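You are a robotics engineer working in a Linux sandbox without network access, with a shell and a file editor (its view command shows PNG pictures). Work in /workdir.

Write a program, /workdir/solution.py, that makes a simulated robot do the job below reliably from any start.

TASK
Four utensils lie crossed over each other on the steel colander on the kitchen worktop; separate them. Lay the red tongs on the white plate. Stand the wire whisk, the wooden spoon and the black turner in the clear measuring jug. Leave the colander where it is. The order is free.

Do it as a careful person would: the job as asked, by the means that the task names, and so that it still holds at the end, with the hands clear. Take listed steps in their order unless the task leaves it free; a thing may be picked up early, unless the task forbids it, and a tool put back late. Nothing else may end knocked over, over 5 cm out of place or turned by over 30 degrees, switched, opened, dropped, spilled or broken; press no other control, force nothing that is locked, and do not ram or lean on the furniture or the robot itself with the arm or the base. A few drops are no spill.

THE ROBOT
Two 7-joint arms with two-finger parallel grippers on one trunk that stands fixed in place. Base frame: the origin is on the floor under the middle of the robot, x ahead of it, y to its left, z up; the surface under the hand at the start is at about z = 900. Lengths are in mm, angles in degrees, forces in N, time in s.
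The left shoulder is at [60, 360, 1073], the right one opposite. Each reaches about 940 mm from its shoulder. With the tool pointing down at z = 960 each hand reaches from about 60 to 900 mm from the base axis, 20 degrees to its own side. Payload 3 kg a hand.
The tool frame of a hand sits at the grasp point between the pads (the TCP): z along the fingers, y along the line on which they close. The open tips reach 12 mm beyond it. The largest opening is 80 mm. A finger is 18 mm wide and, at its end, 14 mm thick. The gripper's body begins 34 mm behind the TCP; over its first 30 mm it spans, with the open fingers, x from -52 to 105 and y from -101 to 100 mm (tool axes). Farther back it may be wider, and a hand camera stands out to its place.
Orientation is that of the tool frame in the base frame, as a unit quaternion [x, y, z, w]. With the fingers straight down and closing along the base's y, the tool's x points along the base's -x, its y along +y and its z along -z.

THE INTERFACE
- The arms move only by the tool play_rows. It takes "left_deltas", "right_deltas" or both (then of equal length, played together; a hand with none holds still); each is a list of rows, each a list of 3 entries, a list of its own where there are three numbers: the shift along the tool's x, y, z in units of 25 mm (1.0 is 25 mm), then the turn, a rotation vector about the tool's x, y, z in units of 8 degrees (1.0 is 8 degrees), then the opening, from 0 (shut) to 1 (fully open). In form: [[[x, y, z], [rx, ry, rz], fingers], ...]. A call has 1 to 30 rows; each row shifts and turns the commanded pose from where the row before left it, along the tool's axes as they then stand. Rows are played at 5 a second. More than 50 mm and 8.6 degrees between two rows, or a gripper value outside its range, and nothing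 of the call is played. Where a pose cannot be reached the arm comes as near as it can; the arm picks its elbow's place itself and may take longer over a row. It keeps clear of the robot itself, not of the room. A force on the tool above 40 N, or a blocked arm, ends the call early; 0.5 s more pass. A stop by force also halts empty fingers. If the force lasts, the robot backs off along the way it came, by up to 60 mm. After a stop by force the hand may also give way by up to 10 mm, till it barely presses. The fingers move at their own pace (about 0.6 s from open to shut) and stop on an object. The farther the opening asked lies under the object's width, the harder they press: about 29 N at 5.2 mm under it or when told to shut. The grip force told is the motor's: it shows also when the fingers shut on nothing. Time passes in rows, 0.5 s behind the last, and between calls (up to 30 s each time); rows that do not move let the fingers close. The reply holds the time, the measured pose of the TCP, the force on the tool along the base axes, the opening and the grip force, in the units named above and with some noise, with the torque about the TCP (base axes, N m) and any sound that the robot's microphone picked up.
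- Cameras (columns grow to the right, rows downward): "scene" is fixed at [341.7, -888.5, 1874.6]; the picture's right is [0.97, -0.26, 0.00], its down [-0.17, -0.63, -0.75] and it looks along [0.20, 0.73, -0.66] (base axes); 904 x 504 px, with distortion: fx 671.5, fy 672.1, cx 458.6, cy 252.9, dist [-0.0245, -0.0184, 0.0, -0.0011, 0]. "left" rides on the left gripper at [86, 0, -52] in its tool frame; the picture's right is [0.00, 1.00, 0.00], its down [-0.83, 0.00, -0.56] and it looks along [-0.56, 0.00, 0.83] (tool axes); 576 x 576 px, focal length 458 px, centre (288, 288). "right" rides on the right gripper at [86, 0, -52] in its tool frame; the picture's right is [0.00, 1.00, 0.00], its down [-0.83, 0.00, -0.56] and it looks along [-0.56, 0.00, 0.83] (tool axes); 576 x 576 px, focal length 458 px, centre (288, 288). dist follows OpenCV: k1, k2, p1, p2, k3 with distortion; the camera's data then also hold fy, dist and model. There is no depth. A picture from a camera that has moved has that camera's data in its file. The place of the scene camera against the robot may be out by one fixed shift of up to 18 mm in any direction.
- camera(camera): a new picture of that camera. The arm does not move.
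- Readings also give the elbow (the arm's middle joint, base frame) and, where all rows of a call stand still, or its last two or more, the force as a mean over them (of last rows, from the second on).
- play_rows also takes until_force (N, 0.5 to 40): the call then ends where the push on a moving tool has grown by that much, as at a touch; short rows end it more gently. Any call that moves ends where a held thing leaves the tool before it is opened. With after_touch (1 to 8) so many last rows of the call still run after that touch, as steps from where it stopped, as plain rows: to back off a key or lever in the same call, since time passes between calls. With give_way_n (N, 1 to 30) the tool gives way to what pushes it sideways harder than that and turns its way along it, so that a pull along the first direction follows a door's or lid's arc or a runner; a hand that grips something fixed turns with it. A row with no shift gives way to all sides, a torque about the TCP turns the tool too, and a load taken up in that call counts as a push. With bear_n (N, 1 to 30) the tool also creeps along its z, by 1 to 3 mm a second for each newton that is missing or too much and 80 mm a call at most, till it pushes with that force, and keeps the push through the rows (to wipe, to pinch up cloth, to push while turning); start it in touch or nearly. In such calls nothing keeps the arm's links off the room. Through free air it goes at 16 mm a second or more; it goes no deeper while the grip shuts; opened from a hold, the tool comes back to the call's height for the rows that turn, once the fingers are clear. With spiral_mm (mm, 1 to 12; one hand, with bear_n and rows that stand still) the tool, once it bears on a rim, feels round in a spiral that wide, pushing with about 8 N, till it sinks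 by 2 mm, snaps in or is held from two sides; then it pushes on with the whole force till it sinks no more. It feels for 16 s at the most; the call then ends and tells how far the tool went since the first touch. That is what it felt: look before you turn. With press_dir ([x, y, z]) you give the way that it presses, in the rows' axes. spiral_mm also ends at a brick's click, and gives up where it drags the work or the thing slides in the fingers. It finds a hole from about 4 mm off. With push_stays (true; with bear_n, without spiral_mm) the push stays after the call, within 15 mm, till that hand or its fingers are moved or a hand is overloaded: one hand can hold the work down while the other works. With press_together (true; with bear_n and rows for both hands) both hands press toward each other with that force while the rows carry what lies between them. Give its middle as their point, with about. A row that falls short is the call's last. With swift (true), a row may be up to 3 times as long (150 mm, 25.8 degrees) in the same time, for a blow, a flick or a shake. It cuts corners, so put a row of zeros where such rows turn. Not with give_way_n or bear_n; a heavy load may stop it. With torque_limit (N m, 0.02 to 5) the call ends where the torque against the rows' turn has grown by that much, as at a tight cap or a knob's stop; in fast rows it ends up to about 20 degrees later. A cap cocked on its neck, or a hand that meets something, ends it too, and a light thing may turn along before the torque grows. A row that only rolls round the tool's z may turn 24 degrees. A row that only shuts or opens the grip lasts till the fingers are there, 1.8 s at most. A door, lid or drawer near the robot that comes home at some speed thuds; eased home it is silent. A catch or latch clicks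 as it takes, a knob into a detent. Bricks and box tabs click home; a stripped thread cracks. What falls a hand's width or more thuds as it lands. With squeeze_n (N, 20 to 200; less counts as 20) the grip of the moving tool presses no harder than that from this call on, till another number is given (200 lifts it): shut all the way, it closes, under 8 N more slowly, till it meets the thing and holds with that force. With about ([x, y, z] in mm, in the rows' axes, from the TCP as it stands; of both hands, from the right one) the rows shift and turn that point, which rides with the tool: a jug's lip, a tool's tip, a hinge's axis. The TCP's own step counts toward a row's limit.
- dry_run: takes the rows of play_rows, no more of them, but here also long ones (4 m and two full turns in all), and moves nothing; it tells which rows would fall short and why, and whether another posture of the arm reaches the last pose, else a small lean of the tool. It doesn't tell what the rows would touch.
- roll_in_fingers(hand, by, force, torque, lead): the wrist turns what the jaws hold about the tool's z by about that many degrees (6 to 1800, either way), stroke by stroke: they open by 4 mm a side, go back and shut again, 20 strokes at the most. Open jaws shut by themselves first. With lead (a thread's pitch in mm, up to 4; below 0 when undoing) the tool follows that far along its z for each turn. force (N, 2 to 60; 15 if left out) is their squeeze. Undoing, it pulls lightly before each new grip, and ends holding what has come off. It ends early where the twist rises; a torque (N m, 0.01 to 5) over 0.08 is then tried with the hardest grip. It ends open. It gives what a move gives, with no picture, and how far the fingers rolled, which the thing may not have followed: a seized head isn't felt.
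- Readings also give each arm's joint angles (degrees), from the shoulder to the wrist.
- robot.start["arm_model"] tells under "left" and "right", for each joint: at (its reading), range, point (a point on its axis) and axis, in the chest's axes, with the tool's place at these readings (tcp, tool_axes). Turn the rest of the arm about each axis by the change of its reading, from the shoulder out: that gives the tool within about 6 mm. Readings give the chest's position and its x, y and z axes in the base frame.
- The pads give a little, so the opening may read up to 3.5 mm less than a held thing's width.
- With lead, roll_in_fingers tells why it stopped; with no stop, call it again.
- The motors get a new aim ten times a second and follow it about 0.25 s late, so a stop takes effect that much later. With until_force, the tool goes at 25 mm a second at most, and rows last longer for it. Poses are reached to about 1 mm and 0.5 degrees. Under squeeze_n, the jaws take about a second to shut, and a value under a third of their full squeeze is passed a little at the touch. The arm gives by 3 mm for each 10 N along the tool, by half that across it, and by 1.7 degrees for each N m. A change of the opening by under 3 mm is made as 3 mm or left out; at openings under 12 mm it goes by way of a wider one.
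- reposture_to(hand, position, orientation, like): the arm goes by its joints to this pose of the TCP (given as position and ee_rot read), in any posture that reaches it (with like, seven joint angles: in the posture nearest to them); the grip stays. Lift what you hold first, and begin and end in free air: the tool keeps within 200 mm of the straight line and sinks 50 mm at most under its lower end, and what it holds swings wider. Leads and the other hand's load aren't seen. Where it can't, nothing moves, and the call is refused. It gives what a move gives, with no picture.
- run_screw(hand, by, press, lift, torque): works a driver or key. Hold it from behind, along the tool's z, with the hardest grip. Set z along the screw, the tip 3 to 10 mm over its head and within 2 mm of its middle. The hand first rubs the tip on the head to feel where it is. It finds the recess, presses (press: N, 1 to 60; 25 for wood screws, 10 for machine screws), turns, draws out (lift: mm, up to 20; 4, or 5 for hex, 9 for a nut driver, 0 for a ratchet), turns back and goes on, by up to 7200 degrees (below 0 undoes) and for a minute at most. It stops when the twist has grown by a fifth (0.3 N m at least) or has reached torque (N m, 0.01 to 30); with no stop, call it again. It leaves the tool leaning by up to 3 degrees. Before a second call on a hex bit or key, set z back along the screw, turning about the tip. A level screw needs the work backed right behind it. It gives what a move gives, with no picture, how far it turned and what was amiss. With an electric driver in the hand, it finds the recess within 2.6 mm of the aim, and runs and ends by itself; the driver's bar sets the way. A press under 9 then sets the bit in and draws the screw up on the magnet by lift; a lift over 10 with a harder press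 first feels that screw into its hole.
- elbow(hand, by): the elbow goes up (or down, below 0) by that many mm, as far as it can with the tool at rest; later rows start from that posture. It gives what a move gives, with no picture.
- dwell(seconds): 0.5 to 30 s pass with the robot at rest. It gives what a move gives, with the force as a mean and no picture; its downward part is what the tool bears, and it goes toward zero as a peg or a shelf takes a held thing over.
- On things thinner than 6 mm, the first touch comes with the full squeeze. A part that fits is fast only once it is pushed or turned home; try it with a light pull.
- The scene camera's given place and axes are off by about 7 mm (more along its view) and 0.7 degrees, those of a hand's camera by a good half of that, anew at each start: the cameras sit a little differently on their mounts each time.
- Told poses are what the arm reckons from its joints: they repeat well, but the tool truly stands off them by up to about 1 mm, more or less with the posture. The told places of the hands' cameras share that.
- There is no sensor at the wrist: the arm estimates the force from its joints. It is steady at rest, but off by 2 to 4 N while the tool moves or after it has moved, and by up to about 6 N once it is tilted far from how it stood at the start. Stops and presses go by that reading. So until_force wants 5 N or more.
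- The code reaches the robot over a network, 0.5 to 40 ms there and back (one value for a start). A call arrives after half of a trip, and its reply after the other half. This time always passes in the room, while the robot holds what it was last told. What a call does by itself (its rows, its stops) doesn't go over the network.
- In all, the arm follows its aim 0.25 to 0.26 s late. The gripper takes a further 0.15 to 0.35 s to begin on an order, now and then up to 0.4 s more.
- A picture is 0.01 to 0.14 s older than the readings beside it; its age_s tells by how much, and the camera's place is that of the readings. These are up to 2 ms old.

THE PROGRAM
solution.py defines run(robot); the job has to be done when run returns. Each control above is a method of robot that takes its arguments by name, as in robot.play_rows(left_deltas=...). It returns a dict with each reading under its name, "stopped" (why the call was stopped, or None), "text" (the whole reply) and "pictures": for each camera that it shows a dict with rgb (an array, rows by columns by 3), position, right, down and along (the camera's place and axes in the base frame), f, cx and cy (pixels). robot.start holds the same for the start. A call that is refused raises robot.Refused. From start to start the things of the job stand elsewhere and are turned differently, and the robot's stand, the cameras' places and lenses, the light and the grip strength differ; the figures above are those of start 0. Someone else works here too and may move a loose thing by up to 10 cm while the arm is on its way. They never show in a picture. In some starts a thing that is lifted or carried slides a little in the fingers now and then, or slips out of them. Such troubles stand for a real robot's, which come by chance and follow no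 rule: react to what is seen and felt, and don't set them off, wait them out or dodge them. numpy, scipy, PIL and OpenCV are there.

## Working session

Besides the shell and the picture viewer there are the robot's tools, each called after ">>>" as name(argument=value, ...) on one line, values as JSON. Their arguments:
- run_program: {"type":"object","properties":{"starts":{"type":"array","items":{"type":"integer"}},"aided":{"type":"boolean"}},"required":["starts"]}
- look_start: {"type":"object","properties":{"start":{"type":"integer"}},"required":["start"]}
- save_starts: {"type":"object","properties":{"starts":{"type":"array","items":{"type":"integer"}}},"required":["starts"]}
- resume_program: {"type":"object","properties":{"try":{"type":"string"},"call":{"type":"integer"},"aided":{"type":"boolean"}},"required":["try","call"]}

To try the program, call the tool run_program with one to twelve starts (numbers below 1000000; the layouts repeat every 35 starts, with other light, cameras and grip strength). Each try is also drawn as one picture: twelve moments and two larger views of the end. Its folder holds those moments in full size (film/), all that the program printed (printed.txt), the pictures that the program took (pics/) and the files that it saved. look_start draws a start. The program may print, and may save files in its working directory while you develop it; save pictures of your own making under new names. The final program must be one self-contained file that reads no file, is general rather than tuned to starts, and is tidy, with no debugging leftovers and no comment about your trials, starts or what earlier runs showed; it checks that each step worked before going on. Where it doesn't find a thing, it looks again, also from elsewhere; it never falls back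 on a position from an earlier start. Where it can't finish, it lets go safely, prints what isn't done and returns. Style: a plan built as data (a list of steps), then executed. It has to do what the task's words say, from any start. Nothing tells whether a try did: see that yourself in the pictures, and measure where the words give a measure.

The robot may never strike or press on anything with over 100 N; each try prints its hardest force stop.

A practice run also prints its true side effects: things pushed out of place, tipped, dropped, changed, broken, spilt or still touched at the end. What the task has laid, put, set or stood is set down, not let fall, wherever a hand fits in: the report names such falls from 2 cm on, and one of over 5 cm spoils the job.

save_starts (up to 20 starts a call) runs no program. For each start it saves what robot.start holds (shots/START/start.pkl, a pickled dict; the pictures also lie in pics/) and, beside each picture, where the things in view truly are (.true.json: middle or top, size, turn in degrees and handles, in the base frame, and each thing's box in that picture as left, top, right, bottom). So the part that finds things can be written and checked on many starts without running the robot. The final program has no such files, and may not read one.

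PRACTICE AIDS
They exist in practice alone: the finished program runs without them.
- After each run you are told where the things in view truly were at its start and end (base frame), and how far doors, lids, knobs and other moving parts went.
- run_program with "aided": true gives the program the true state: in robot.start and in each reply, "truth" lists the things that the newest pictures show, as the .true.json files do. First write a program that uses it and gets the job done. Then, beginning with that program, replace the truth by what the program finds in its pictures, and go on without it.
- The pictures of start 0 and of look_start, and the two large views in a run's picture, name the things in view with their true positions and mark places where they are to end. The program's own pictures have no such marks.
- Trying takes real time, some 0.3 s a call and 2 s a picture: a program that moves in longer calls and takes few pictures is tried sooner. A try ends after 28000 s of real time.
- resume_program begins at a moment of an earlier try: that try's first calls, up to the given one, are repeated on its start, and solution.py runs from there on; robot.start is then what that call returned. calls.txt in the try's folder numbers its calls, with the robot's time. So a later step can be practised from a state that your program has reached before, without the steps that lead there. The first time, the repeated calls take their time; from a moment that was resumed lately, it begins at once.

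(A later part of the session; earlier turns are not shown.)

```bash
cd /workdir && cat src/p8_job.py
```

```text
# ---------------------------------------------------------------------------------- the job

GOALS = {"tongs": "plate", "whisk": "jug", "spoon": "jug", "turner": "jug"}
TOUCH = 10.0                # force at which a move near things is given up
SWAY = 0.2                  # by how much the far end of a held utensil may swing, for each mm of its length
SLIGHT = 7.0                # a change up to this is made up for without planning anew


@dataclass
class Step:
    action: str             # a method of Job
    name: str               # the utensil that it deals with


def slope_liking(best):
    """The cost of looking down at another slope than the best."""
    return lambda sights: ((np.degrees(np.arcsin(-sights[:, 2])) - best) / 25) ** 2


def moved_by(name, old, new):
    """The farthest that any part of a thing lies from where it was."""
    stations = (0, UTENSILS[name].length) if name in UTENSILS else (0,)
    return np.linalg.norm(on_axis(new, *stations) - on_axis(old, *stations), axis=1).max()


class Job:
    """The actions that a plan is made of.  Each raises Trouble if it did not work."""

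    def __init__(self, robot):
        self.rig = Rig(robot)
        self.layout = Layout()
        self.eyes = Eyes(self.rig, self.layout)
        self.rng = np.random.default_rng(0)
        self.route = None           # how the present utensil is to be moved
        self.held = None            # its name, while it is in a hand
        self.failures = Counter()

    # ------------------------------------------------------------------ moving and looking

    def load(self, hand):
        """Balls round the hand and what it holds, in the tool frame."""
        if self.held and hand == self.route.place.hand:
            grasp = self.route.place.grasp
            return np.concatenate([hand_balls(grasp.width), held_balls(self.held, grasp)])
        return hand_balls(self.rig.asked[hand])

    def body(self, hand):
        return np.concatenate([self.rig.body(hand), placed(self.load(hand), self.rig.tool(hand)) + [0, 0, 0, 10]])

    def path(self, hand, goal, berth):
        load, weight = self.load(hand), None
        if self.held and hand == self.route.place.hand:
            weight = on_axis(self.route.place.grasp.in_hand, UTENSILS[self.held].balance)
            load[:, 3] += SWAY * np.maximum(np.linalg.norm(load[:, :3], axis=1) - 110, 0)
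        obstacles = surroundings(self.layout, extra=[self.body(OTHER[hand]) + [0, 0, 0, berth]])
        return safe_path(self.rig.arms[hand], self.rig.joints(hand), goal, obstacles, load, self.rng, weight)

    def travel(self, hand, goals):
        """Go to the first of these postures to which there is a way."""
        for berth in (0, 30, 60):
            path = next(filter(None, (self.path(hand, goal, berth) for goal in goals[:4])), None)
            if path is None:
                break
            try:
                return self.check_move(hand, self.rig.swing(hand, path, 35 - berth / 3))
            except self.rig.robot.Refused:
                continue
        raise Trouble(f"no way for the {hand} arm")

    def glide(self, hand, target, **options):
        self.check_move(hand, self.rig.glide(hand, target, **options))

    def check_move(self, hand, stopped):
        if self.held and hand == self.route.place.hand and self.rig.width(hand) < 3:
            name, self.held = self.held, None
            raise Trouble(f"the {name} slipped out of the fingers")
        if stopped:
            raise Trouble(f"the {hand} arm was stopped: {stopped}")

    def watch(self, hand, points, liking, keep_out=()):
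        """Bring the hand's camera to where it shows the points, clear of the balls keep_out."""
        if self.rig.asked[hand] < 80 and self.load_free(hand):
            self.rig.fingers(hand, 80)
        others = [self.body(OTHER[hand]), *keep_out]
        blockers = np.concatenate(keep_out or others) - [0, 0, 0, 25]
        if "colander" in self.layout.things:
            blockers = np.concatenate([blockers, placed(COLANDER_BULK, self.layout.things["colander"])])
        obstacles = surroundings(self.layout, extra=[balls + [0, 0, 0, 25] for balls in others])
        self.travel(hand, look_postures(self.rig.arms[hand], self.rig.mounts[hand], points, blockers, liking,
                                        obstacles, self.rig.joints(hand)))

    def load_free(self, hand):
        return surroundings(self.layout).gap_at(self.rig.tool(hand), finger_balls(80)) > 8

    def second_opinion(self, hand, points, slope):
        """Look at the points from another side than the other hand does."""
        other = unit(points.mean(0) - (self.rig.tool(OTHER[hand]) @ self.rig.mounts[OTHER[hand]])[:3, 3])
        self.watch(hand, points, lambda sights: slope_liking(slope)(sights) + 4 * shortfall(angle_between(sights, other), 70))

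    def outline(self, name):
        """Points that span a vessel and what lies on it or stands in it."""
        rings = {"colander": [(165, 1035)], "plate": [(145, 925)], "jug": [(55, 900), (95, 1045), (120, 1150)]}[name]
        return self.layout.things[name][:3, 3] + np.concatenate(
            [radius * heading(np.arange(0, 360, 45.0)) + height * UP for radius, height in rings])

    def nearer_hand(self, point):
        return min(HANDS, key=lambda hand: np.linalg.norm(self.rig.arms[hand].shoulder - point))

    # ------------------------------------------------------------------ actions

    def survey(self, _=None):
        """Find everything: from afar first, then from close by."""
        self.eyes.find_kitchen()
        self.eyes.look()
        hand = self.nearer_hand(self.layout.things["jug"][:3, 3])
        self.watch(hand, self.outline("jug")[:16], slope_liking(70))
        self.watch(OTHER[hand], self.outline("colander"), slope_liking(55))
        self.eyes.look()
        self.second_opinion(hand, self.outline("colander"), 55)
        self.eyes.look()

    def prepare(self, name):
        """Choose how to move the utensil; if no grasp serves its goal, lay it down where one does."""
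        later = [other for other in self.left_to_do() if other != name and other in self.layout.things]
        for may_regrasp in (True, False, False):
            if name not in self.layout.things:
                raise Trouble(f"the {name} is not in sight")
            goal = goal_places(name, self.layout, self.rig.arms, later)
            routes = transfers(self.rig.arms, name, self.layout, goal, may_regrasp)
            if not routes:
                raise Trouble(f"no hand can take the {name} now")
            self.route = routes[0]
            if self.route.places is goal:
                return
            self.take(name)
            self.put(name)
            self.inspect(name)
        raise Trouble(f"no grasp on the {name} serves")

    def post_observer(self, name):
        """Let the idle hand watch both ends of the route, out of the other's way."""
        pick, place, places = self.route.pick, self.route.place, self.route.places
        arm, held = self.rig.arms[pick.hand], held_balls(name, pick.grasp)
        keep_out = [self.rig.body(pick.hand, joints) for joints in (pick.entry, place.entry, place.exit)]
        keep_out.append(placed(held, arm.tool(place.entry)) * [1, 1, 1, 0] + [0, 0, 0, 25])
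        length, lying = UTENSILS[name].length, place.tool @ place.grasp.in_hand
        points = np.concatenate([on_axis(self.layout.things[name], 0, length / 2, length), on_axis(lying, 0, 70, 140),
                                 on_axis(shifted(lying, places.rise * UP), 0, 70, 140, length)])
        self.watch(OTHER[pick.hand], points, keep_out=keep_out, liking=lambda sights: slope_liking(48)(sights)
                   + 3 * shortfall(np.abs(sights @ place.tool[:3, 1]), 0.7) * (places.where == "jug"))

    def take(self, name):
        pick = self.route.pick
        hand, planned = pick.hand, self.layout.things[name]
        self.post_observer(name)
        self.rig.fingers(hand, pick.grasp.opening)
        self.travel(hand, [pick.entry])
        self.eyes.look()
        found = self.layout.things.get(name)
        if found is None or np.linalg.norm(on_axis(found, pick.grasp.along) - on_axis(planned, pick.grasp.along)) > SLIGHT:
            raise Trouble(f"the {name} is not where it was")
        tool = realigned(planned, found) @ inverse(pick.grasp.in_hand)
        self.glide(hand, backed(tool, APPROACH - 12))
        self.glide(hand, tool, until_force=TOUCH)
        self.rig.fingers(hand, 0)
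        if self.rig.width(hand) < 3:
            raise Trouble(f"the fingers shut on nothing at the {name}")
        self.held = name
        del self.layout.things[name]
        self.glide(hand, shifted(tool, (pick.leave - pick.tool)[:3, 3]), speed=40)
        self.glide(hand, headroom(self.rig.arms[hand], self.rig.joints(hand),
                                  surroundings(self.layout, extra=[self.body(OTHER[hand])]), self.load(hand)))

    def aim(self, name, vessel_was):
        """Look at the held utensil and its goal: the tool pose at which to let go, or None if much has changed."""
        place, where = self.route.place, self.route.places.where
        planned = place.tool @ place.grasp.in_hand
        in_hand = realigned(place.grasp.in_hand, self.eyes.look(held=(place.hand, name, place.grasp.in_hand)))
        if where in VESSELS:
            if where not in self.layout.things:
                raise Trouble(f"the {where} is not in sight")
            planned = shifted(planned, (self.layout.things[where] - vessel_was)[:3, 3])
        tool = planned @ inverse(in_hand)
        change = np.linalg.norm(apply(tool, HAND_BALLS[:, :3]) - apply(place.tool, HAND_BALLS[:, :3]), axis=1).max()
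        if change <= 2 * SLIGHT:
            return tool
        place.grasp = replace(place.grasp, in_hand=in_hand)
        return None

    def choose_place(self, name):
        """Choose anew where to set the held utensil down: at its goal if the grasp allows, else on a spare spot."""
        hand, grasp = self.route.place.hand, self.route.place.grasp
        later = [other for other in self.left_to_do() if other != name and other in self.layout.things]
        for places in (goal_places(name, self.layout, self.rig.arms, later),
                       spare_places(name, self.layout, self.rig.arms.values())):
            visits = place_options(self.rig.arms[hand], name, grasp, places, surroundings(self.layout), self.rig.joints(hand))
            if visits:
                self.route = replace(self.route, place=visits[0], places=places)
                return
        raise Trouble(f"no place for the {name} as it is held")

    def put(self, name):
        hand = self.route.place.hand
        for _ in range(6):
            place, places = self.route.place, self.route.places
            vessel_was = self.layout.things.get(places.where)
            self.travel(hand, [place.entry])
            above = self.rig.tool(hand)
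            tool = self.aim(name, vessel_was)
            if tool is not None:
                above = shifted(tool, places.rise * UP)
                self.glide(hand, above)
                self.glide(hand, shifted(tool, 0.6 * places.rise * UP), until_force=TOUCH)
                tool = self.aim(name, vessel_was)
            if tool is not None:
                break
            self.glide(hand, above)
            self.choose_place(name)
        else:
            raise Trouble(f"the {name} could not be lined up")
        self.glide(hand, shifted(tool, 0.5 * places.rise * UP), until_force=TOUCH)
        self.glide(hand, tool, until_force=TOUCH)
        self.held, self.layout.things[name] = None, place.tool @ place.grasp.in_hand
        self.rig.fingers(hand, place.grasp.opening)
        self.glide(hand, backed(self.rig.tool(hand), APPROACH), speed=40)
        if places.where == "jug":
            jug = self.layout.things["jug"]
            self.layout.things[name] = settled(name, jug, lean_way(jug, self.layout.things[name]))
        self.eyes.look()

    def inspect(self, name):
        """Look from close by at the utensil that was set down."""
        where = self.route.places.where
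        points = self.outline(where) if where in VESSELS else on_axis(
            self.route.place.tool @ self.route.place.grasp.in_hand, -40, UTENSILS[name].length + 40)
        self.second_opinion(self.route.place.hand, points, 55)
        self.eyes.look()

    def confirm(self, name):
        if not self.is_done(name):
            raise Trouble(f"the {name} did not end at the {GOALS[name]}")

    # ------------------------------------------------------------------ the state of the job

    def is_done(self, name):
        at, vessel = self.layout.things.get(name), self.layout.things.get(GOALS[name])
        if at is None or vessel is None:
            return False
        end, middle = on_axis(at, 0, UTENSILS[name].length / 2) - vessel[:3, 3]
        if GOALS[name] == "plate":
            return np.hypot(*middle[:2]) < 0.55 * PLATE_RADIUS and middle[2] < PLATE_RIM + 35
        return np.hypot(*end[:2]) < JUG_MOUTH and end[2] < JUG_FLOOR + 45 and angle_between(at[:3, 0], UP) < 45

    def left_to_do(self):
        return [name for name in GOALS if not self.is_done(name)]

    def lies_under(self, name, other):
        """Whether lifting the one utensil would lift the other."""
        things = self.layout.things
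        if name == other or name not in things or other not in things:
            return False
        own, others = (placed(UTENSILS[n].balls, things[n]) for n in (name, other))
        return (ball_gap(own[:, :3] + 18 * UP, others) - own[:, 3]).min() < min(0, (ball_gap(own[:, :3] - 18 * UP, others) - own[:, 3]).min())

    def recover(self):
        """After trouble: get the hands free and clear, and look at everything again."""
        if self.held:
            name = self.held
            self.choose_place(name)
            self.put(name)
        for hand in HANDS:
            if self.rig.asked[hand] == 0:
                self.rig.fingers(hand, self.route.place.grasp.opening)
                self.rig.glide(hand, backed(self.rig.tool(hand), APPROACH), until_force=TOUCH)
        self.survey()


def build_plan(job):
    """The steps still to do: utensils that lie on top come first, and those that gave trouble wait."""
    waiting, plan = job.left_to_do(), []
    while waiting:
        name = min(waiting, key=lambda n: (any(job.lies_under(n, other) for other in waiting), job.failures[n]))
        waiting.remove(name)
        plan += [Step(action, name) for action in ("prepare", "take", "put", "inspect", "confirm")]
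    return plan


def run(robot):
    job = Job(robot)
    job.survey()
    for _ in range(8):
        plan = build_plan(job)
        if not plan or min(job.failures[step.name] for step in plan) >= 3:
            break
        for step in plan:
            try:
                getattr(job, step.action)(step.name)
            except Trouble as trouble:
                print(f"{step.action} {step.name}: {trouble}")
                job.failures[step.name] += 1
                job.recover()
                break
    print("Not done:", job.left_to_do())
```

```bash
cd /workdir && cat src/p1_arm.py src/p3_world.py src/p5_rig.py
```

```text
# ---------------------------------------------------------------------------------- the arms

UPPER_ARM, FOREARM, ELBOW_OFFSET, WRIST_OFFSET, TOOL_LENGTH = 316.0, 384.0, 82.5, 88.0, 207.0
LINKS = [(0, 0, 0), (0, 0, -1), (0, UPPER_ARM, 1), (ELBOW_OFFSET, 0, 1),      # offset, length, sine of the twist
         (-ELBOW_OFFSET, FOREARM, -1), (0, 0, 1), (WRIST_OFFSET, 0, 1)]
FLANGE = pose((0, 0, TOOL_LENGTH), turn("z", 180))
JOINT_SENSE = {"left": np.array([-1, 1, -1, -1, -1, -1, -1]), "right": np.array([1, 1, 1, -1, 1, -1, 1])}
JOINT_ZERO = np.array([0, 0, 0, 0, 0, 180, 0])

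# Balls that cover each link, in that link's frame.
LINK_BALLS = [
    beads((0, 0, -290), (0, 0, -120), 75, 3) + [(0, -70, 0, 62)],
    [(0, 0, 0, 66), (0, 0, 70, 62), (0, -110, 0, 62), (0, -180, 0, 62)],
    [(0, 0, -80, 62), (40, 25, -35, 60), (82, 55, 0, 58)],
    [(0, 0, 0, 60), (0, 0, 55, 58), (-45, 45, 25, 60), (-82, 95, 0, 62)],
    [(0, 0, -230, 62), (0, 25, -185, 58), (0, 60, -145, 42), (0, 82, -105, 36), (0, 88, -60, 38),
     (0, 78, 0, 54), (0, 35, 0, 54)],
    [(0, 0, 5, 54), (45, 5, 0, 54), (88, 38, 0, 52), (88, -15, 0, 52)],
    [(0, 0, 80, 50)] + beads((0, -55, 82), (0, 55, 82), 34, 2),
]
# The gripper's body, the block on its back and the camera on its stalk, in the tool frame.
HAND_BALLS = np.array(
    beads((0, -86, -52), (0, 86, -52), 20, 11) + beads((0, -76, -80), (0, 76, -80), 33, 6)
    + beads((-40, 0, -66), (-40, 0, -92), 20, 2) + [(90, 0, -56, 25)] + beads((68, 0, -70), (42, 0, -88), 13, 3))


def finger_balls(opening):
    side = [(x, y, 9, 3) for x in (-6.5, 6.5) for y in (2.5, 11.5)]
    side += [(x, y, z, r) for x in (-3, 3) for y, z, r in ((7, 4, 8), (8, -6, 9), (12, -18, 11), (15, -29, 12))]
    return np.array([(x, s * (opening / 2 + y), z, r) for s in (-1, 1) for x, y, z, r in side])


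class Arm:
    """Kinematics of one arm.  Joint angles are as the robot reads them, and may come in batches."""

    def __init__(self, hand, start):
        model = start["arm_model"][hand]
        self.hand = hand
        self.sense = JOINT_SENSE[hand]
        self.shoulder = np.add(start["chest position"], model["point"][0])
        self.low, self.high = np.array(model["range"], float).T

    def frames(self, joints):
        """The frames of the seven links and of the tool."""
        q = np.radians(np.asarray(joints, float) * self.sense + JOINT_ZERO)
        cos, sin = np.cos(q), np.sin(q)
        out = np.empty(q.shape[:-1] + (8, 4, 4))
        last = pose(self.shoulder)
        for i, (offset, length, twist) in enumerate(LINKS):
            step = np.zeros(q.shape[:-1] + (4, 4))
            across, along = (2, 1) if twist else (1, 2)
            step[..., 0, 0], step[..., 0, 1], step[..., 0, 3], step[..., 3, 3] = cos[..., i], -sin[..., i], offset, 1
            step[..., across, 0], step[..., across, 1] = (twist or 1) * sin[..., i], (twist or 1) * cos[..., i]
            step[..., along, 2], step[..., along, 3] = -twist or 1, (-twist or 1) * length
            last = out[..., i, :, :] = last @ step
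        out[..., 7, :, :] = last @ FLANGE
        return out

    def tool(self, joints):
        return self.frames(joints)[..., 7, :, :]

    def balls(self, joints):
        """The centres of the links' balls, and the tool's pose."""
        frames = self.frames(joints)
        parts = [apply(frames[..., i, :, :], np.array(b, float)[:, :3]) for i, b in enumerate(LINK_BALLS)]
        return np.concatenate(parts, -2), frames[..., 7, :, :]

    def slack(self, joints):
        """How far the nearest joint is from its stop."""
        return np.minimum(joints - self.low, self.high - joints).min(-1)

    def postures(self, tools, step=6.0, slack=7.0):
        """Postures that reach the tool poses, swept over the last joint: (index of the pose, joints)."""
        index, last = grid(np.arange(len(tools)), np.arange(self.low[6] + slack, self.high[6] - slack, step))
        flange = (tools @ inverse(FLANGE))[index]
        q7 = np.radians(last * self.sense[6])[:, None]
        x6, y6 = np.cos(q7) * flange[:, :3, 0] - np.sin(q7) * flange[:, :3, 1], -flange[:, :3, 2]
        reach = flange[:, :3, 3] - WRIST_OFFSET * x6 - self.shoulder
        l1, l2 = np.hypot(UPPER_ARM, ELBOW_OFFSET), np.hypot(FOREARM, ELBOW_OFFSET)
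        stretched = np.arctan2(ELBOW_OFFSET, UPPER_ARM) + np.arctan2(ELBOW_OFFSET, FOREARM)
        found = []
        with np.errstate(invalid="ignore"):
            q4 = -stretched - np.arccos((dot(reach, reach) - l1 ** 2 - l2 ** 2) / (2 * l1 * l2))
            s4, c4 = np.sin(q4)[:, None], np.cos(q4)[:, None]
            side = UPPER_ARM * s4 + ELBOW_OFFSET * (c4 - 1)
            ahead = UPPER_ARM * c4 - ELBOW_OFFSET * s4 + FOREARM
            rx, ry = dot(reach, x6), dot(reach, y6)
            for wrist in (1, -1):
                q6 = np.arctan2(rx, ry) + wrist * np.arccos(ahead[:, 0] / np.hypot(rx, ry))
                s6, c6 = np.sin(q6)[:, None], np.cos(q6)[:, None]
                y4, x5 = s6 * x6 + c6 * y6, c6 * x6 - s6 * y6
                x4 = (reach - ahead * y4) / side
                z4 = np.cross(x4, y4)
                q5 = np.arctan2(-dot(x5, z4), dot(x5, x4))
                x3, z3 = c4 * x4 - s4 * y4, s4 * x4 + c4 * y4
                for k in (1, -1):
                    q = np.stack([np.arctan2(k * z3[:, 1], k * z3[:, 0]), k * np.arccos(z3[:, 2]),
                                  np.arctan2(-k * z4[:, 2], -k * x3[:, 2]), q4, q5, q6, q7[:, 0]], -1)
                    q = ((np.degrees(q) - JOINT_ZERO) * self.sense - self.low) % 360 + self.low
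                    good = (self.slack(q) >= slack) & (q[:, 3] > np.degrees(stretched) + slack)
                    found.append((index[good], q[good]))
        return np.concatenate([f[0] for f in found]), np.concatenate([f[1] for f in found])

    def follow(self, joints, tools):
        """The posture that the least joint motion gives for nearby tool poses, and whether it gets there."""
        q = np.array(joints, float)
        for _ in range(10):
            frames = self.frames(q)
            tool = frames[..., 7, :, :]
            twist = np.cross(tool[..., :3, :3], tools[..., :3, :3], axis=-2).sum(-1) / 2
            error = np.concatenate([(tools[..., :3, 3] - tool[..., :3, 3]) / 300, twist], -1)
            if np.abs(error).max(initial=0) < 3e-4:
                break
            axes = frames[..., :7, :3, 2] * self.sense[:, None]
            lever = (tool[..., None, :3, 3] - frames[..., :7, :3, 3]) / 300
            jac = np.concatenate([np.cross(axes, lever), axes], -1)
            gram = np.swapaxes(jac, -1, -2) @ jac + 1e-3 * np.eye(6)
            change = np.degrees(jac @ np.linalg.solve(gram, error[..., None]))[..., 0]
            change /= np.maximum(np.abs(change).max(-1, keepdims=True) / 12, 1)
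            q = np.clip(q + change, self.low + 1, self.high - 1)
        return q, np.abs(error).max(-1) < 4e-3


# ---------------------------------------------------------------------------------- clearances

FAR = 60.0                                      # gaps are not measured beyond this
LINK_RADII = np.array([b[3] for link in LINK_BALLS for b in link], float)
LINK_OF_BALL = np.array([i for i, link in enumerate(LINK_BALLS) for _ in link])
LINK_SPARE = 6.0                                # the links keep this much more room than the hand


def ball_gap(points, balls):
    """Distance of points (..., 3) from a set of balls."""
    centre = balls[:, :3].mean(0)
    flat, own = points.reshape(-1, 3) - centre, balls[:, :3] - centre
    gap = np.linalg.norm(flat, axis=1) - (np.linalg.norm(own, axis=1) + balls[:, 3]).max()
    near = gap < FAR + 70
    square = dot(flat[near], flat[near])[:, None] - 2 * flat[near] @ own.T + dot(own, own)
    gap[near] = (np.sqrt(np.maximum(square, 0)) - balls[:, 3]).min(1)
    return gap.reshape(points.shape[:-1])


def vessel_gap(points, centre, wall):
    """Distance of points from a thin round vessel whose wall is given as (radius, height) corners."""
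    r, z = np.hypot(points[..., 0] - centre[0], points[..., 1] - centre[1]), points[..., 2]
    gap = np.maximum(r - wall[:, 0].max(), z - wall[:, 1].max())
    near = gap < FAR + 70
    spot = np.stack([r[near], z[near]], -1)[:, None] - wall[:-1]
    run = np.diff(wall, axis=0)
    share = np.clip(dot(spot, run) / dot(run, run), 0, 1)
    gap[near] = np.linalg.norm(spot - share[..., None] * run, axis=-1).min(1)
    return gap - 2


def placed(balls, at):
    return np.column_stack([apply(at, balls[:, :3]), balls[:, 3]])


@dataclass
class Obstacles:
    """What a moving arm and its load must keep clear of."""
    kitchen: np.ndarray
    vessels: list = field(default_factory=list)      # (centre, wall)
    clusters: list = field(default_factory=list)     # arrays of balls
    boxes: tuple = tuple(FURNITURE)

    def gap(self, points, radii):
        """The least gap of each set of balls (..., n, 3)."""
        local = ((points - self.kitchen[:3, 3]) @ self.kitchen[:3, :3]).astype(np.float32)
        x, y, z = (np.ascontiguousarray(local[..., i]) for i in range(3))
        gap = np.full(points.shape[:-1], np.inf, np.float32)
        for low, high in np.array(self.boxes, np.float32):
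            out = [np.maximum(np.maximum(a - v, v - b), 0) for v, a, b in zip((x, y, z), low, high)]
            np.minimum(gap, out[0] ** 2 + out[1] ** 2 + out[2] ** 2, out=gap)
        gap = np.sqrt(gap)
        for centre, wall in self.vessels:
            gap = np.minimum(gap, vessel_gap(points, centre, wall))
        for balls in self.clusters:
            gap = np.minimum(gap, ball_gap(points, balls))
        return np.minimum((gap - radii).min(-1), FAR)

    def gap_at(self, poses, balls):
        return self.gap(apply(poses, balls[:, :3]), balls[:, 3])


def surroundings(layout, without=(), extra=()):
    """The obstacles of a layout, leaving out the things named."""
    obstacles = Obstacles(layout.kitchen, [], list(extra))
    for name, (wall, handles) in VESSELS.items():
        at = layout.things.get(name)
        if at is None:
            obstacles.boxes += (UNSEEN_THINGS,)
            continue
        if name not in without:
            obstacles.vessels.append((at[:2, 3], wall))
        if handles is not None:
            obstacles.clusters.append(placed(handles, at))
    obstacles.clusters += [placed(UTENSILS[name].balls, at) for name, at in layout.things.items()
                           if name in UTENSILS and name not in without]
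    return obstacles


def hand_balls(opening):
    return np.concatenate([HAND_BALLS, finger_balls(opening)])


def link_gap(arm, joints, obstacles, carried):
    """The least gap of the links from the obstacles and from the carried balls (tool frame)."""
    links, tools = arm.balls(joints)
    moving = LINK_OF_BALL >= 2
    gap = obstacles.gap(links[..., moving, :], LINK_RADII[moving] + LINK_SPARE)
    far_back = LINK_OF_BALL <= 4
    seen_from_tool = (links[..., far_back, :] - tools[..., None, :3, 3]) @ tools[..., :3, :3]
    return np.minimum(gap, (ball_gap(seen_from_tool, carried) - LINK_RADII[far_back]).min(-1))


def full_gap(arm, joints, obstacles, carried):
    return np.minimum(link_gap(arm, joints, obstacles, carried), obstacles.gap_at(arm.tool(joints), carried))


# ---------------------------------------------------------------------------------- paths

JOINT_WEIGHT = np.array([1.0, 1.0, 0.8, 0.8, 0.5, 0.5, 0.35])
PATH_MARGIN = 22.0


def joint_distance(a, b):
    return np.linalg.norm((a - b) * JOINT_WEIGHT, axis=-1)


def joint_line(a, b):
    return np.linspace(a, b, int(joint_distance(a, b) / 0.7) + 2)


def find_path(arm, start, goal, free, rng, rounds):
    """Corners of a joint path on which free(joints) holds: two trees grown together, then cut short."""
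    def reach(a, b):
        line = joint_line(a, b)[1:]
        good = free(line)
        return (b, True) if good.all() else (line[max(good.argmin() - 2, 0)] if good[:3].all() else None, False)

    def grow(tree, target, longest):
        near = int(joint_distance(np.array([node for node, _ in tree]), target).argmin())
        share = min(1.0, longest / max(joint_distance(tree[near][0], target), 1e-6))
        node, whole = reach(tree[near][0], tree[near][0] + share * (target - tree[near][0]))
        if node is not None:
            tree.append((node, near))
        return node, whole and share == 1

    def branch(tree):
        nodes, i = [], len(tree) - 1
        while i >= 0:
            nodes.append(tree[i][0])
            i = tree[i][1]
        return nodes

    if reach(start, goal)[1]:
        return [start, goal]
    trees = [(start, -1)], [(goal, -1)]
    for k in range(rounds):
        spread = rng.uniform(4, 15 + 50 * k / rounds) / JOINT_WEIGHT
        targets = np.clip(start + rng.random((40, 1)) * (goal - start) + rng.normal(size=(40, 7)) * spread,
                          arm.low + 6, arm.high - 6)
        node, _ = grow(trees[k % 2], targets[free(targets).argmax()], 30)
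        if node is not None and grow(trees[1 - k % 2], node, np.inf)[1]:
            break
    else:
        return None
    path = branch(trees[0])[::-1] + branch(trees[1])[1:]
    for _ in range(60):
        if len(path) < 3:
            break
        i, j = np.sort(rng.choice(len(path) - 1, 2, replace=False))
        a, b = (path[n] + rng.random() * (path[n + 1] - path[n]) for n in (i, j))
        if reach(a, b)[1]:
            path[i + 1:j + 1] = [a, b]
    corners = [path[0]]
    while len(path) > 1:
        path = path[next((j for j in range(len(path) - 1, 1, -1) if reach(path[0], path[j])[1]), 1):]
        corners.append(path[0])
    return corners



def safe_path(arm, start, goal, obstacles, carried, rng, weight=None):
    """A joint path that keeps clear wherever its ends allow, and the point weight (tool frame) over the worktop."""
    def room(joints):
        gap = full_gap(arm, joints, obstacles, carried)
        if weight is None:
            return gap
        inside = apply(inverse(obstacles.kitchen) @ arm.tool(joints), weight)[..., 0, 0] - WORKTOP[0]
        return np.minimum(gap, inside / 2)

    ends = np.array([start, goal])
    at_ends = room(ends) - 1.5
    for growth, rounds in ((2.0, 150), (0.7, 300), (0.0, 500)):
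        def free(joints):
            wanted = (at_ends + growth * joint_distance(joints[:, None], ends)).min(1)
            return room(joints) > np.minimum(wanted, PATH_MARGIN)
        path = find_path(arm, start, goal, free, rng, rounds)
        if path:
            return path
    return None

# ---------------------------------------------------------------------------------- driving the robot

class Rig:
    """The robot: its latest readings, and moves that report what went wrong."""

    def __init__(self, robot):
        self.robot, self.now = robot, robot.start
        self.arms = {hand: Arm(hand, robot.start) for hand in HANDS}
        self.asked = {hand: 80.0 for hand in HANDS}         # the opening that each hand is told to keep
        self.mounts = {}
        for hand in HANDS:
            picture = robot.start["pictures"][hand]
            axes = np.column_stack([picture["right"], picture["down"], picture["along"]])
            self.mounts[hand] = inverse(self.tool(hand)) @ pose(picture["position"], axes)

    def joints(self, hand):
        return np.array(self.now[hand + "_joint angles"], float)

    def tool(self, hand):
        return pose(self.now[hand + "_position"], Rotation.from_quat(self.now[hand + "_ee_rot"]).as_matrix())

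    def width(self, hand):
        return self.now[hand + "_grip_width"]

    def body(self, hand, joints=None):
        """Balls round a whole arm, with some room to spare."""
        links, tool = self.arms[hand].balls(self.joints(hand) if joints is None else joints)
        return np.concatenate([np.column_stack([links, LINK_RADII]), placed(hand_balls(80), tool)]) + [0, 0, 0, 25]

    def play(self, hand, rows, **options):
        for first in range(0, len(rows), 30):
            self.now = self.robot.play_rows(**{hand + "_deltas": rows[first:first + 30]}, **options)
            if self.now["stopped"]:
                break
        return self.now["stopped"]

    def glide(self, hand, target, speed=70.0, **options):
        """Move the tool in a straight line; gives the reason if it was stopped on the way."""
        start = self.tool(hand)
        shift = target[:3, 3] - start[:3, 3]
        twist = Rotation.from_matrix(start[:3, :3].T @ target[:3, :3]).as_rotvec()
        count = int(max(np.linalg.norm(shift) * 5 / speed, np.degrees(np.linalg.norm(twist)) / 5)) + 1
        rows = [[(Rotation.from_rotvec(-twist * i / count).apply(shift @ start[:3, :3]) / count / 25).tolist(),
                 (np.degrees(twist) / count / 8).tolist(), self.asked[hand] / 80] for i in range(count)]
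        return self.play(hand, rows, **options)

    def fingers(self, hand, *openings):
        self.asked[hand] = openings[-1]
        self.play(hand, [[[0, 0, 0], [0, 0, 0], w / 80] for w in (*openings, openings[-1])])

    def swing(self, hand, corners, stride):
        """Follow a joint path; gives the reason if it was stopped on the way."""
        for a, b in zip(corners, corners[1:]):
            for joints in np.linspace(a, b, int(joint_distance(a, b) / stride) + 2)[1:]:
                tool = self.arms[hand].tool(joints)
                self.now = self.robot.reposture_to(
                    hand=hand, position=tool[:3, 3].tolist(), like=joints.tolist(),
                    orientation=Rotation.from_matrix(tool[:3, :3]).as_quat().tolist())
                if self.now["stopped"]:
                    return self.now["stopped"]
        return None
```

```bash
cd /workdir && cat src/p4_plan.py
```

```text
# ---------------------------------------------------------------------------------- choosing grasps and places

APPROACH = 50.0             # straight run of the hand along its fingers, to and from a utensil
FINGER_PLAY = 24.0          # how much wider than the utensil the fingers open
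LINK_MARGIN = 4.0
STANDING_GRIP = 185.0       # held at least this far from its handle's end, a utensil reaches the jug's floor
REGRASP_COST = 5.0
DOWNWARD = np.diag([-1.0, 1.0, -1.0])


@dataclass
class Grasp:
    in_hand: np.ndarray     # the utensil's pose in the tool frame
    width: float
    cost: float = 0.0
    kind: tuple = ()        # grasps of one kind allow much the same places

    @property
    def opening(self):
        return min(4 * np.ceil((self.width + FINGER_PLAY) / 4), 80.0)

    @property
    def along(self):
        return inverse(self.in_hand)[0, 3]


@dataclass
class Visit:
    """A straight way in, a grasp or release at tool, and a straight way out."""
    hand: str
    grasp: Grasp
    entry: np.ndarray       # joints at which the way in begins
    tool: np.ndarray
    leave: np.ndarray       # tool pose at which the way out ends
    exit: np.ndarray        # joints there
    cost: float


@dataclass
class Places:
    """Poses at which a utensil may be let go, with their costs; it is lowered onto them by rise."""
    where: str
    poses: np.ndarray
    cost: np.ndarray
    rise: float


@dataclass
class Route:
    pick: Visit
    place: Visit
    places: Places
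    cost: float


def held_balls(name, grasp):
    return placed(tongs_balls(8) if name == "tongs" else UTENSILS[name].balls, grasp.in_hand)


def backed(tools, distance):
    return shifted(tools, -distance * tools[..., :3, 2])


def shortfall(gap, enough):
    """0 for a gap that is enough, rising to 1 for none."""
    return np.clip(1 - gap / enough, 0, None) ** 2


def cheapest(group, cost):
    """The index of the cheapest entry in each group."""
    order = np.lexsort((cost, group))
    return order[np.unique(group[order], return_index=True)[1]]


@cache
def grasps_of(name):
    """Every way to close the fingers across the utensil without the hand's body meeting it."""
    utensil, found = UTENSILS[name], []
    for x, z, width in utensil.grips:
        flat = not utensil.is_round or (name == "spoon" and width > 20)
        rolls = np.arange(-50, 51, 10) if flat else np.arange(-80, 81, 10)
        pitch, roll, flip, shallow = grid(np.arange(-60, 61, 10), rolls, (0, 180), (0, 3, 5, 6.5) if width < 35 else (0, 2.5))
        rotation = turn("XY", roll, pitch) @ DOWNWARD @ turn("z", flip)
        in_hand = inverse(pose([x, 0, z] - shallow[:, None] * rotation[:, :, 2], rotation))
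        body = (ball_gap(apply(in_hand, utensil.balls[:, :3]), HAND_BALLS) - utensil.balls[:, 3]).min(1)
        cost = (((x - utensil.balance) / 100) ** 2 + (pitch / 65) ** 2 + (shallow / 5) ** 2
                + (roll / (25 if flat else 60)) ** 2 + shortfall(body, 10) + 2 * (flat and utensil.is_round))
        found += [Grasp(in_hand[i], width, cost[i], (x // 25, pitch[i], flip[i], roll[i] // 20 * flat))
                  for i in np.flatnonzero(body > 1)]
    return found


def work_postures(arm, tools, entries, leaves, obstacles, carried):
    """Postures in which the arm can run entry - tool - leave: (index, entry joints, exit joints, cost)."""
    index, joints = arm.postures(tools, step=4.0, slack=6.0)
    gap = link_gap(arm, joints, obstacles, carried)
    slack, ends = arm.slack(joints), np.stack([joints, joints])
    for side, targets in enumerate((entries, leaves)):
        for share in (0.5, 1.0):
            good = gap > LINK_MARGIN
            index, joints, gap, slack, ends = index[good], joints[good], gap[good], slack[good], ends[:, good]
            target = shifted(tools[index], share * (targets[index, :3, 3] - tools[index, :3, 3]))
            q, there = arm.follow(ends[side], target)
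            smooth = there & (np.abs(q - ends[side]).max(1) < 25) & (q[:, 3] > 32) & (arm.slack(q) > 4)
            gap = np.where(smooth, np.minimum(gap, link_gap(arm, q, obstacles, carried)), 0)
            slack, ends[side] = np.minimum(slack, arm.slack(q)), q
    cost = 2 * shortfall(gap, 36) + 1.5 * shortfall(slack, 30) + 1.5 * shortfall(joints[:, 3] - 27, 30)
    cost += 0.7 * shortfall(np.abs(joints[:, 5]), 20) + shortfall(100 - np.abs(joints[:, 0]), 40)
    good = gap > LINK_MARGIN
    return index[good], ends[0, good], ends[1, good], cost[good]


def grasping_gap(tools, grasps, squeezes, obstacles):
    """The hand's least gap as it comes in and shuts.  The fingertips may all but touch the worktop."""
    obstacles = replace(obstacles, kitchen=shifted(obstacles.kitchen, -5 * UP))
    gap = np.where(apply(tools, finger_balls(40)[:, :3])[..., 2].min(1) < TOP + 3, 0.0, FAR)
    sizes = np.array([(grasp.opening, 10 if squeezes else grasp.width - 4) for grasp in grasps]).reshape(-1, 2)
    for opening, shut in np.unique(sizes, axis=0):
        fingers = np.concatenate([finger_balls(width) for width in np.arange(shut, opening, 16)])
        stages = [(hand_balls(opening), distance) for distance in (0, 12, 25, APPROACH)] + [(fingers, 0)]
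        for balls, distance in stages:
            some = np.flatnonzero((sizes == (opening, shut)).all(1) & (gap > 0))
            gap[some] = np.minimum(gap[some], obstacles.gap_at(backed(tools[some], distance), balls) - distance / 10)
    return gap


def pick_options(arm, name, at, obstacles, enough=40, least=0.0):
    """Visits that take the utensil, at least so far from its end; the best of each kind, cheapest first."""
    grasps = [g for g in grasps_of(name) if g.kind[0] * 25 + 25 > least and g.along >= least - 6]
    tools = at @ inverse(np.array([g.in_hand for g in grasps]))
    wrist = backed(tools, TOOL_LENGTH)[:, :3, 3]
    chosen = np.flatnonzero((tools[:, 2, 2] < -0.1) & (np.linalg.norm(wrist - arm.shoulder, axis=1) < 810)
                            & (obstacles.gap(backed(tools, TOOL_LENGTH + 38)[:, None, :3, 3], 52) > LINK_MARGIN))
    gap = grasping_gap(tools[chosen], [grasps[i] for i in chosen], name == "tongs", obstacles)
    chosen, gap = chosen[gap > 2], gap[gap > 2]
    cost = np.array([grasps[i].cost for i in chosen]) + 5 * shortfall(gap, 10)
    inward = unit((arm.shoulder - at[:3, 3]) * [1, 1, 0])
    best, waiting = {}, list(np.argsort(cost))
    while waiting and len(best) < enough:
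        batch, waiting = np.array(waiting[:120]), waiting[120:]
        some = tools[chosen[batch]]
        leaves = shifted(some, 42 * UP + 10 * inward)
        index, entry, out, strain = work_postures(arm, some, backed(some, APPROACH), leaves, obstacles, HAND_BALLS)
        for i in cheapest(index, strain):
            grasp, total = grasps[chosen[batch[index[i]]]], cost[batch[index[i]]] + strain[i]
            if grasp.kind not in best or total < best[grasp.kind].cost:
                best[grasp.kind] = Visit(arm.hand, grasp, entry[i], some[index[i]], leaves[index[i]], out[i], total)
        waiting = [i for i in waiting if grasps[chosen[i]].kind not in best or cost[i] + 0.3 < best[grasps[chosen[i]].kind].cost]
    return sorted(best.values(), key=lambda v: v.cost)


def headroom(arm, joints, obstacles, carried):
    """The tool pose to which the hand can rise in a straight line, drawing in toward the shoulder if it must."""
    tool = arm.tool(joints)
    inward = unit((arm.shoulder - tool[:3, 3]) * [1, 1, 0])
    ways, joints = UP + np.outer((0, 0.3, 0.6, 1.0), inward), np.tile(joints, (4, 1))
    going = np.ones(4, bool)
    least = min(full_gap(arm, joints[:1], obstacles, carried)[0] - 2, 12)
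    best = tool
    for height in range(10, 81, 10):
        targets = shifted(np.tile(tool, (4, 1, 1)), height * ways)
        joints, there = arm.follow(joints, targets)
        going &= there & (joints[:, 3] > 32) & (arm.slack(joints) > 4) & (full_gap(arm, joints, obstacles, carried) > least)
        if going.any():
            best = targets[going.argmax()]
    return best


def resting(name, poses, height):
    """The poses, raised or lowered till the utensil's lowest point is at that height."""
    balls = UTENSILS[name].balls
    lowest = (apply(poses, balls[:, :3])[..., 2] - balls[:, 3]).min(-1)
    return shifted(poses, (height - lowest)[..., None] * UP)


@cache
def leaning_poses(name):
    """Poses in a jug at the origin: the handle's end on the floor, the shaft just short of the rim."""
    balls = UTENSILS[name].balls
    spin, lane, lean, foot = grid(np.arange(0, 360, 30), np.arange(-33, 34, 11), np.arange(12, 37), np.arange(-42, 13, 2))
    keep = (np.hypot(foot + np.tan(np.radians(lean)) * (JUG_RIM - JUG_FLOOR), lane) - JUG_MOUTH + 18) ** 2 < 18 ** 2
    spin, lane, lean, foot = (a[keep & (np.hypot(foot, lane) < JUG_FOOT - 5)] for a in (spin, lane, lean, foot))
    poses = resting(name, pose(np.stack([foot, lane, 0 * foot], -1), turn("YX", lean - 90, spin)), JUG_FLOOR + 2)
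    gaps = vessel_gap(apply(poses, balls[:, :3]), (0, 0), JUG_WALL[1:]) - balls[:, 3]
    good = np.flatnonzero(gaps.min(1) > 2.5)
    rim_gap = gaps[:, balls[:, 0] > 100].min(1)
    cost = ((35 - lean) / 14) ** 2 + (rim_gap / 12) ** 2 + 0.5 * shortfall(gaps.min(1), 7)
    best = good[cheapest((spin * 1000 + lane * 10 + (foot > -15))[good], cost[good])]
    return poses[best], cost[best]


def settled(name, jug, ways):
    """How a utensil comes to rest in the jug when it leans these ways."""
    return resting(name, pose(jug[:3, 3] - 40 * heading(ways), turn("ZY", ways, 34 - 90)), JUG_FLOOR)


def lean_way(jug, poses):
    """The bearing at which leaning utensils cross the jug's rim."""
    at_rim = poses[..., :3, 3] + poses[..., :3, 0] * ((JUG_RIM - poses[..., 2, 3]) / poses[..., 2, 0])[..., None]
    return np.degrees(np.arctan2(at_rim[..., 1] - jug[1, 3], at_rim[..., 0] - jug[0, 3]))


def clear_places(where, name, poses, cost, rise, obstacles, room):
    """Keep the places onto which the utensil can be lowered without meeting the obstacles."""
    gap = np.full(len(poses), FAR)
    for height in np.linspace(0, rise, 9):
        some = gap > room / 16
        gap[some] = np.minimum(gap[some], obstacles.gap_at(shifted(poses[some], height * UP), UTENSILS[name].balls))
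    good = gap > room / 16
    return Places(where, poses[good], (cost + 3 * shortfall(gap, room))[good], rise)


def jug_places(name, layout, hindrance):
    """hindrance(ways): what leaning those ways costs the work still to come."""
    poses, cost = leaning_poses(name)
    ways = pose(layout.things["jug"][:3, 3], turn("z", np.arange(0, 360, 15)))
    poses, cost = (ways[:, None] @ poses).reshape(-1, 4, 4), np.tile(cost, len(ways))
    cost = cost + hindrance(lean_way(layout.things["jug"], poses))
    return clear_places("jug", name, poses, cost, JUG_RIM - JUG_FLOOR + 20, surroundings(layout, (name, "jug")), 14)


def plate_places(layout):
    """The tongs lying across the plate, their middle over its middle."""
    way, along, across, roll = grid(np.arange(0, 360, 10), (-18, 0, 18), (-18, 0, 18), (-30, -15, 0, 15, 30))
    poses = (pose(layout.things["plate"][:3, 3] + (PLATE_RIM + 16) * UP, turn("z", way))
             @ pose(np.stack([along - UTENSILS["tongs"].length / 2, across, 0 * way], -1), turn("x", roll)))
    cost = (along ** 2 + across ** 2) / 600 + (roll / 20) ** 2
    return clear_places("plate", "tongs", poses, cost, 70, surroundings(layout, ("tongs", "plate")), 20)


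def spare_places(name, layout, arms):
    """Free spots to lay a utensil down for a new grasp, best with its head toward a shoulder at a handy distance."""
    utensil = UTENSILS[name]
    spins = np.arange(-90, 91, 30) if name == "whisk" else np.arange(-40, 41, 20)
    x, y, way, spin, drop = grid(np.arange(-500, -99, 50), np.arange(-1000, -99, 50), np.arange(0, 360, 20), spins, (4, 11))
    local = pose(np.stack([x, y, 0 * x], -1), turn("ZYX", way, -utensil.slope, spin)) @ pose((-utensil.length / 2, 0, 0))
    ends = apply(local, np.array([(0, 0, 0), (utensil.length, 0, 0)]))
    on_hob = (ends[..., 1] < WORKTOP[1] - 30).all(1) & (ends[..., 1] > -1070).all(1)
    good = (ends[..., 0] > WORKTOP[0] + 50).all(1) & (on_hob | (ends[..., 1] > WORKTOP[1] + 30).all(1))
    poses = resting(name, layout.kitchen @ local[good], TOP + drop[good])
    neck = apply(poses, np.array([(200.0, 0, 0)]))[:, 0]
    reach = [(neck - arm.shoulder) * [1, 1, 0] for arm in arms]
    cost = np.min([((np.linalg.norm(r, axis=1) - 620) / 130) ** 2 + (angle_between(-r, poses[:, :3, 0]) / 50) ** 2
                   for r in reach], 0) + (0.5 * on_hob + (spin / 35) ** 2 * (name != "whisk") + drop / 20)[good]
    obstacles = surroundings(layout, (name,))
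    for height in (110, 240):       # room for the hand and the wrist that will take it again
        cost += 6 * shortfall(obstacles.gap((neck + height * (UP + poses[:, :3, 0] / 2))[:, None], 45), 60)
    lifted = shifted(poses, 45 * UP)
    good = (obstacles.gap_at(lifted, utensil.balls) > 30) & (cost < 8)
    good &= np.linalg.norm((apply(poses, utensil.balls[:, :3]) - layout.things["plate"][:3, 3])[..., :2], axis=-1).min(1) > PLATE_RADIUS + 25
    return Places("spare spot", poses[good], cost[good], 70)


def place_options(arm, name, grasp, places, obstacles, start, most=40):
    """Visits that set the held utensil down, cheapest first, counting the way from the joints start."""
    tools = places.poses @ inverse(grasp.in_hand)
    outward = unit((tools[:, :3, 3] - arm.shoulder) * [1, 1, 0])
    wrist = backed(tools, TOOL_LENGTH)[:, :3, 3]
    swing = np.arccos(np.clip(((arm.tool(start)[:3, :3] * tools[:, :3, :3]).sum((1, 2)) - 1) / 2, -1, 1))
    chosen = np.flatnonzero((tools[:, 2, 2] < 0.2) & (dot(tools[:, :3, 2], outward) > -0.6)
                            & (np.linalg.norm(wrist - arm.shoulder, axis=1) < 810))
    chosen = chosen[obstacles.gap(wrist[chosen, None], 55) > LINK_MARGIN]
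    chosen = chosen[np.argsort((places.cost + 0.4 * swing)[chosen])[:900]]
    balls, gap = hand_balls(grasp.opening), np.full(len(chosen), FAR)
    spare = 0 if places.where == "spare spot" else 3
    for back, up in ((0, 0), (0.5, 0), (1, 0), (0, 0.2), (0, 0.4), (0, 0.7), (0, 1)):
        moved = shifted(backed(tools[chosen], back * APPROACH), up * places.rise * UP)
        gap = np.minimum(gap, obstacles.gap_at(moved, balls) - 4 * (back + up > 0))
        chosen, gap = chosen[gap > spare], gap[gap > spare]
    cost = places.cost[chosen] + (2.5 * shortfall(gap, 22) if spare else shortfall(gap, 6))
    order = np.argsort(cost + 0.4 * swing[chosen])
    load, visits = np.concatenate([HAND_BALLS, held_balls(name, grasp)]), []
    for first in range(0, len(order), most):
        batch = order[first:first + most]
        if visits and cost[batch].min() + 1.5 > min(v.cost for v in visits):
            break
        some = tools[chosen[batch]]
        leaves = backed(some, APPROACH)
        index, entry, out, strain = work_postures(arm, some, shifted(some, places.rise * UP), leaves, obstacles, load)
        total = cost[batch][index] + strain + joint_distance(entry, start) / 80
        visits += [Visit(arm.hand, grasp, entry[i], some[index[i]], leaves[index[i]], out[i], total[i])
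                   for i in cheapest(index, total)]
    return sorted(visits, key=lambda v: v.cost)


def hindrance_for(name, layout, arms, later):
    """The cost of standing this utensil a given way, for taking the later ones afterwards."""
    ways = np.arange(0, 360, 15.0)
    standing = apply(settled(name, layout.things["jug"], ways), UTENSILS[name].balls[:, :3])
    radii = UTENSILS[name].balls[:, 3]
    cost = np.zeros(len(ways))
    for other in later:
        obstacles, options = surroundings(layout, (name, other)), []
        for arm in arms.values():
            for least, extra in ((STANDING_GRIP, 0), (0, REGRASP_COST / 2)):
                for visit in pick_options(arm, other, layout.things[other], obstacles, 15, least):
                    links, tools = arm.balls(np.array([visit.entry, visit.exit]))
                    body = [np.column_stack([part, LINK_RADII + LINK_SPARE]) for part in links]
                    body += [placed(hand_balls(50), tool) for tool in (*tools, visit.tool)]
                    gap = (ball_gap(standing, np.concatenate(body)) - radii).min(1)
                    options.append(visit.cost + extra + 8 * shortfall(np.maximum(gap, -10), 45))
        if options:
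            best = np.min(options, 0)
            cost += best - best.min()
    outward = layout.things["jug"][:3, 3] * [1, 1, 0] - (arms["left"].shoulder + arms["right"].shoulder) * [0.5, 0.5, 0]
    toward_robot = np.maximum(angle_between(heading(ways), outward) - 60, 0)
    cost += any(other != "tongs" for other in later) * (toward_robot / 60) ** 2
    return lambda way: np.interp(way, ways, cost, period=360)


def pairings(arms, name, picks, places, obstacles, budget=14):
    """Routes from the most promising picks to the places, cheapest first."""
    found = []
    for count, pick in enumerate(sorted(picks, key=lambda v: v.cost)):
        if count >= (budget if found else 4 * budget) or (found and pick.cost + 1 > min(r.cost for r in found)):
            break
        found += [Route(pick, place, places, pick.cost + place.cost)
                  for place in place_options(arms[pick.hand], name, pick.grasp, places, obstacles, pick.exit)[:2]]
    return sorted(found, key=lambda route: route.cost)


def goal_places(name, layout, arms, later):
    if name == "tongs":
        return plate_places(layout)
    return jug_places(name, layout, hindrance_for(name, layout, arms, later))


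def transfers(arms, name, layout, goal, may_regrasp):
    """Routes that take the utensil to its goal, or else to a spare spot, cheapest first."""
    obstacles, at = surroundings(layout, (name,)), layout.things[name]
    least = STANDING_GRIP if goal.where == "jug" else 0.0
    picks = [v for arm in arms.values() for v in pick_options(arm, name, at, obstacles, least=least)]
    found = pairings(arms, name, picks, goal, obstacles)
    if not found or (may_regrasp and found[0].cost > goal.cost.min() + REGRASP_COST + 2):
        spots = spare_places(name, layout, arms.values())
        picks = [v for arm in arms.values() for v in pick_options(arm, name, at, obstacles, 15)]
        found += [replace(route, cost=route.cost + REGRASP_COST + goal.cost.min(initial=0))
                  for route in pairings(arms, name, picks, spots, obstacles, 6)]
    return sorted(found, key=lambda route: route.cost)



# ---------------------------------------------------------------------------------- choosing where to look from

def hidden(eyes, points, balls):
    """Which points (n, 3) the balls hide from each eye (m, 3): (m, n)."""
    sight = points - eyes[:, None]
    to_ball = balls[:, :3] - eyes[:, None]
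    length = np.linalg.norm(sight, axis=-1)[..., None]
    along = sight @ np.swapaxes(to_ball, 1, 2) / length
    return ((dot(to_ball, to_ball)[:, None] - along ** 2 < balls[:, 3] ** 2) & (along > 0) & (along < length - 8)).any(-1)


def look_postures(arm, mount, points, blockers, liking, obstacles, start):
    """Postures in which the hand's camera shows the points, best first.  liking(sights) is the cost of a direction."""
    middle = (points.min(0) + points.max(0)) / 2
    way, height, distance = grid(np.arange(0, 360, 15), np.arange(20, 81, 12), np.arange(280, 701, 60))
    facing = turn("ZY", way, 90 + height)
    eyes = middle - distance[:, None] * facing[:, :, 2]
    cost = distance / 130 + liking(facing[:, :, 2]) + 10 * hidden(eyes, points, blockers).mean(1)
    near = (np.linalg.norm(eyes - arm.shoulder, axis=1) < 850) & (obstacles.gap(eyes[:, None], 25) > 40)
    index, roll = grid(np.flatnonzero(near), np.arange(0, 360, 20))
    cameras = pose(eyes[index], facing[index] @ turn("z", roll) @ turn("x", -4))
    seen = apply(inverse(cameras), points)
    right, down = np.abs(seen[..., 0] / seen[..., 2]), seen[..., 1] / seen[..., 2]
    cut_off = (np.maximum(right, np.abs(down)) > 0.58) | ((right > 0.35) & (down > 0.27))      # or behind a finger
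    cost, tools = cost[index] + 14 * cut_off.mean(1), cameras @ inverse(mount)
    order, found = np.argsort(cost), []
    for first in range(0, len(order), 300):
        batch = order[first:first + 300]
        if found and cost[batch[0]] + 0.6 > min(found)[0]:
            break
        batch = batch[obstacles.gap_at(tools[batch], HAND_BALLS) > 35]
        index, joints = arm.postures(tools[batch], step=15.0, slack=10.0)
        gap = full_gap(arm, joints, obstacles, hand_balls(80))
        total = cost[batch][index] + joint_distance(joints, start) / 90 + 4 * shortfall(gap, FAR) + 99 * (gap < 25)
        found += [(total[i], tuple(joints[i])) for i in cheapest(index, total) if gap[i] >= 25]
    return [np.array(joints) for _, joints in sorted(found)]
```

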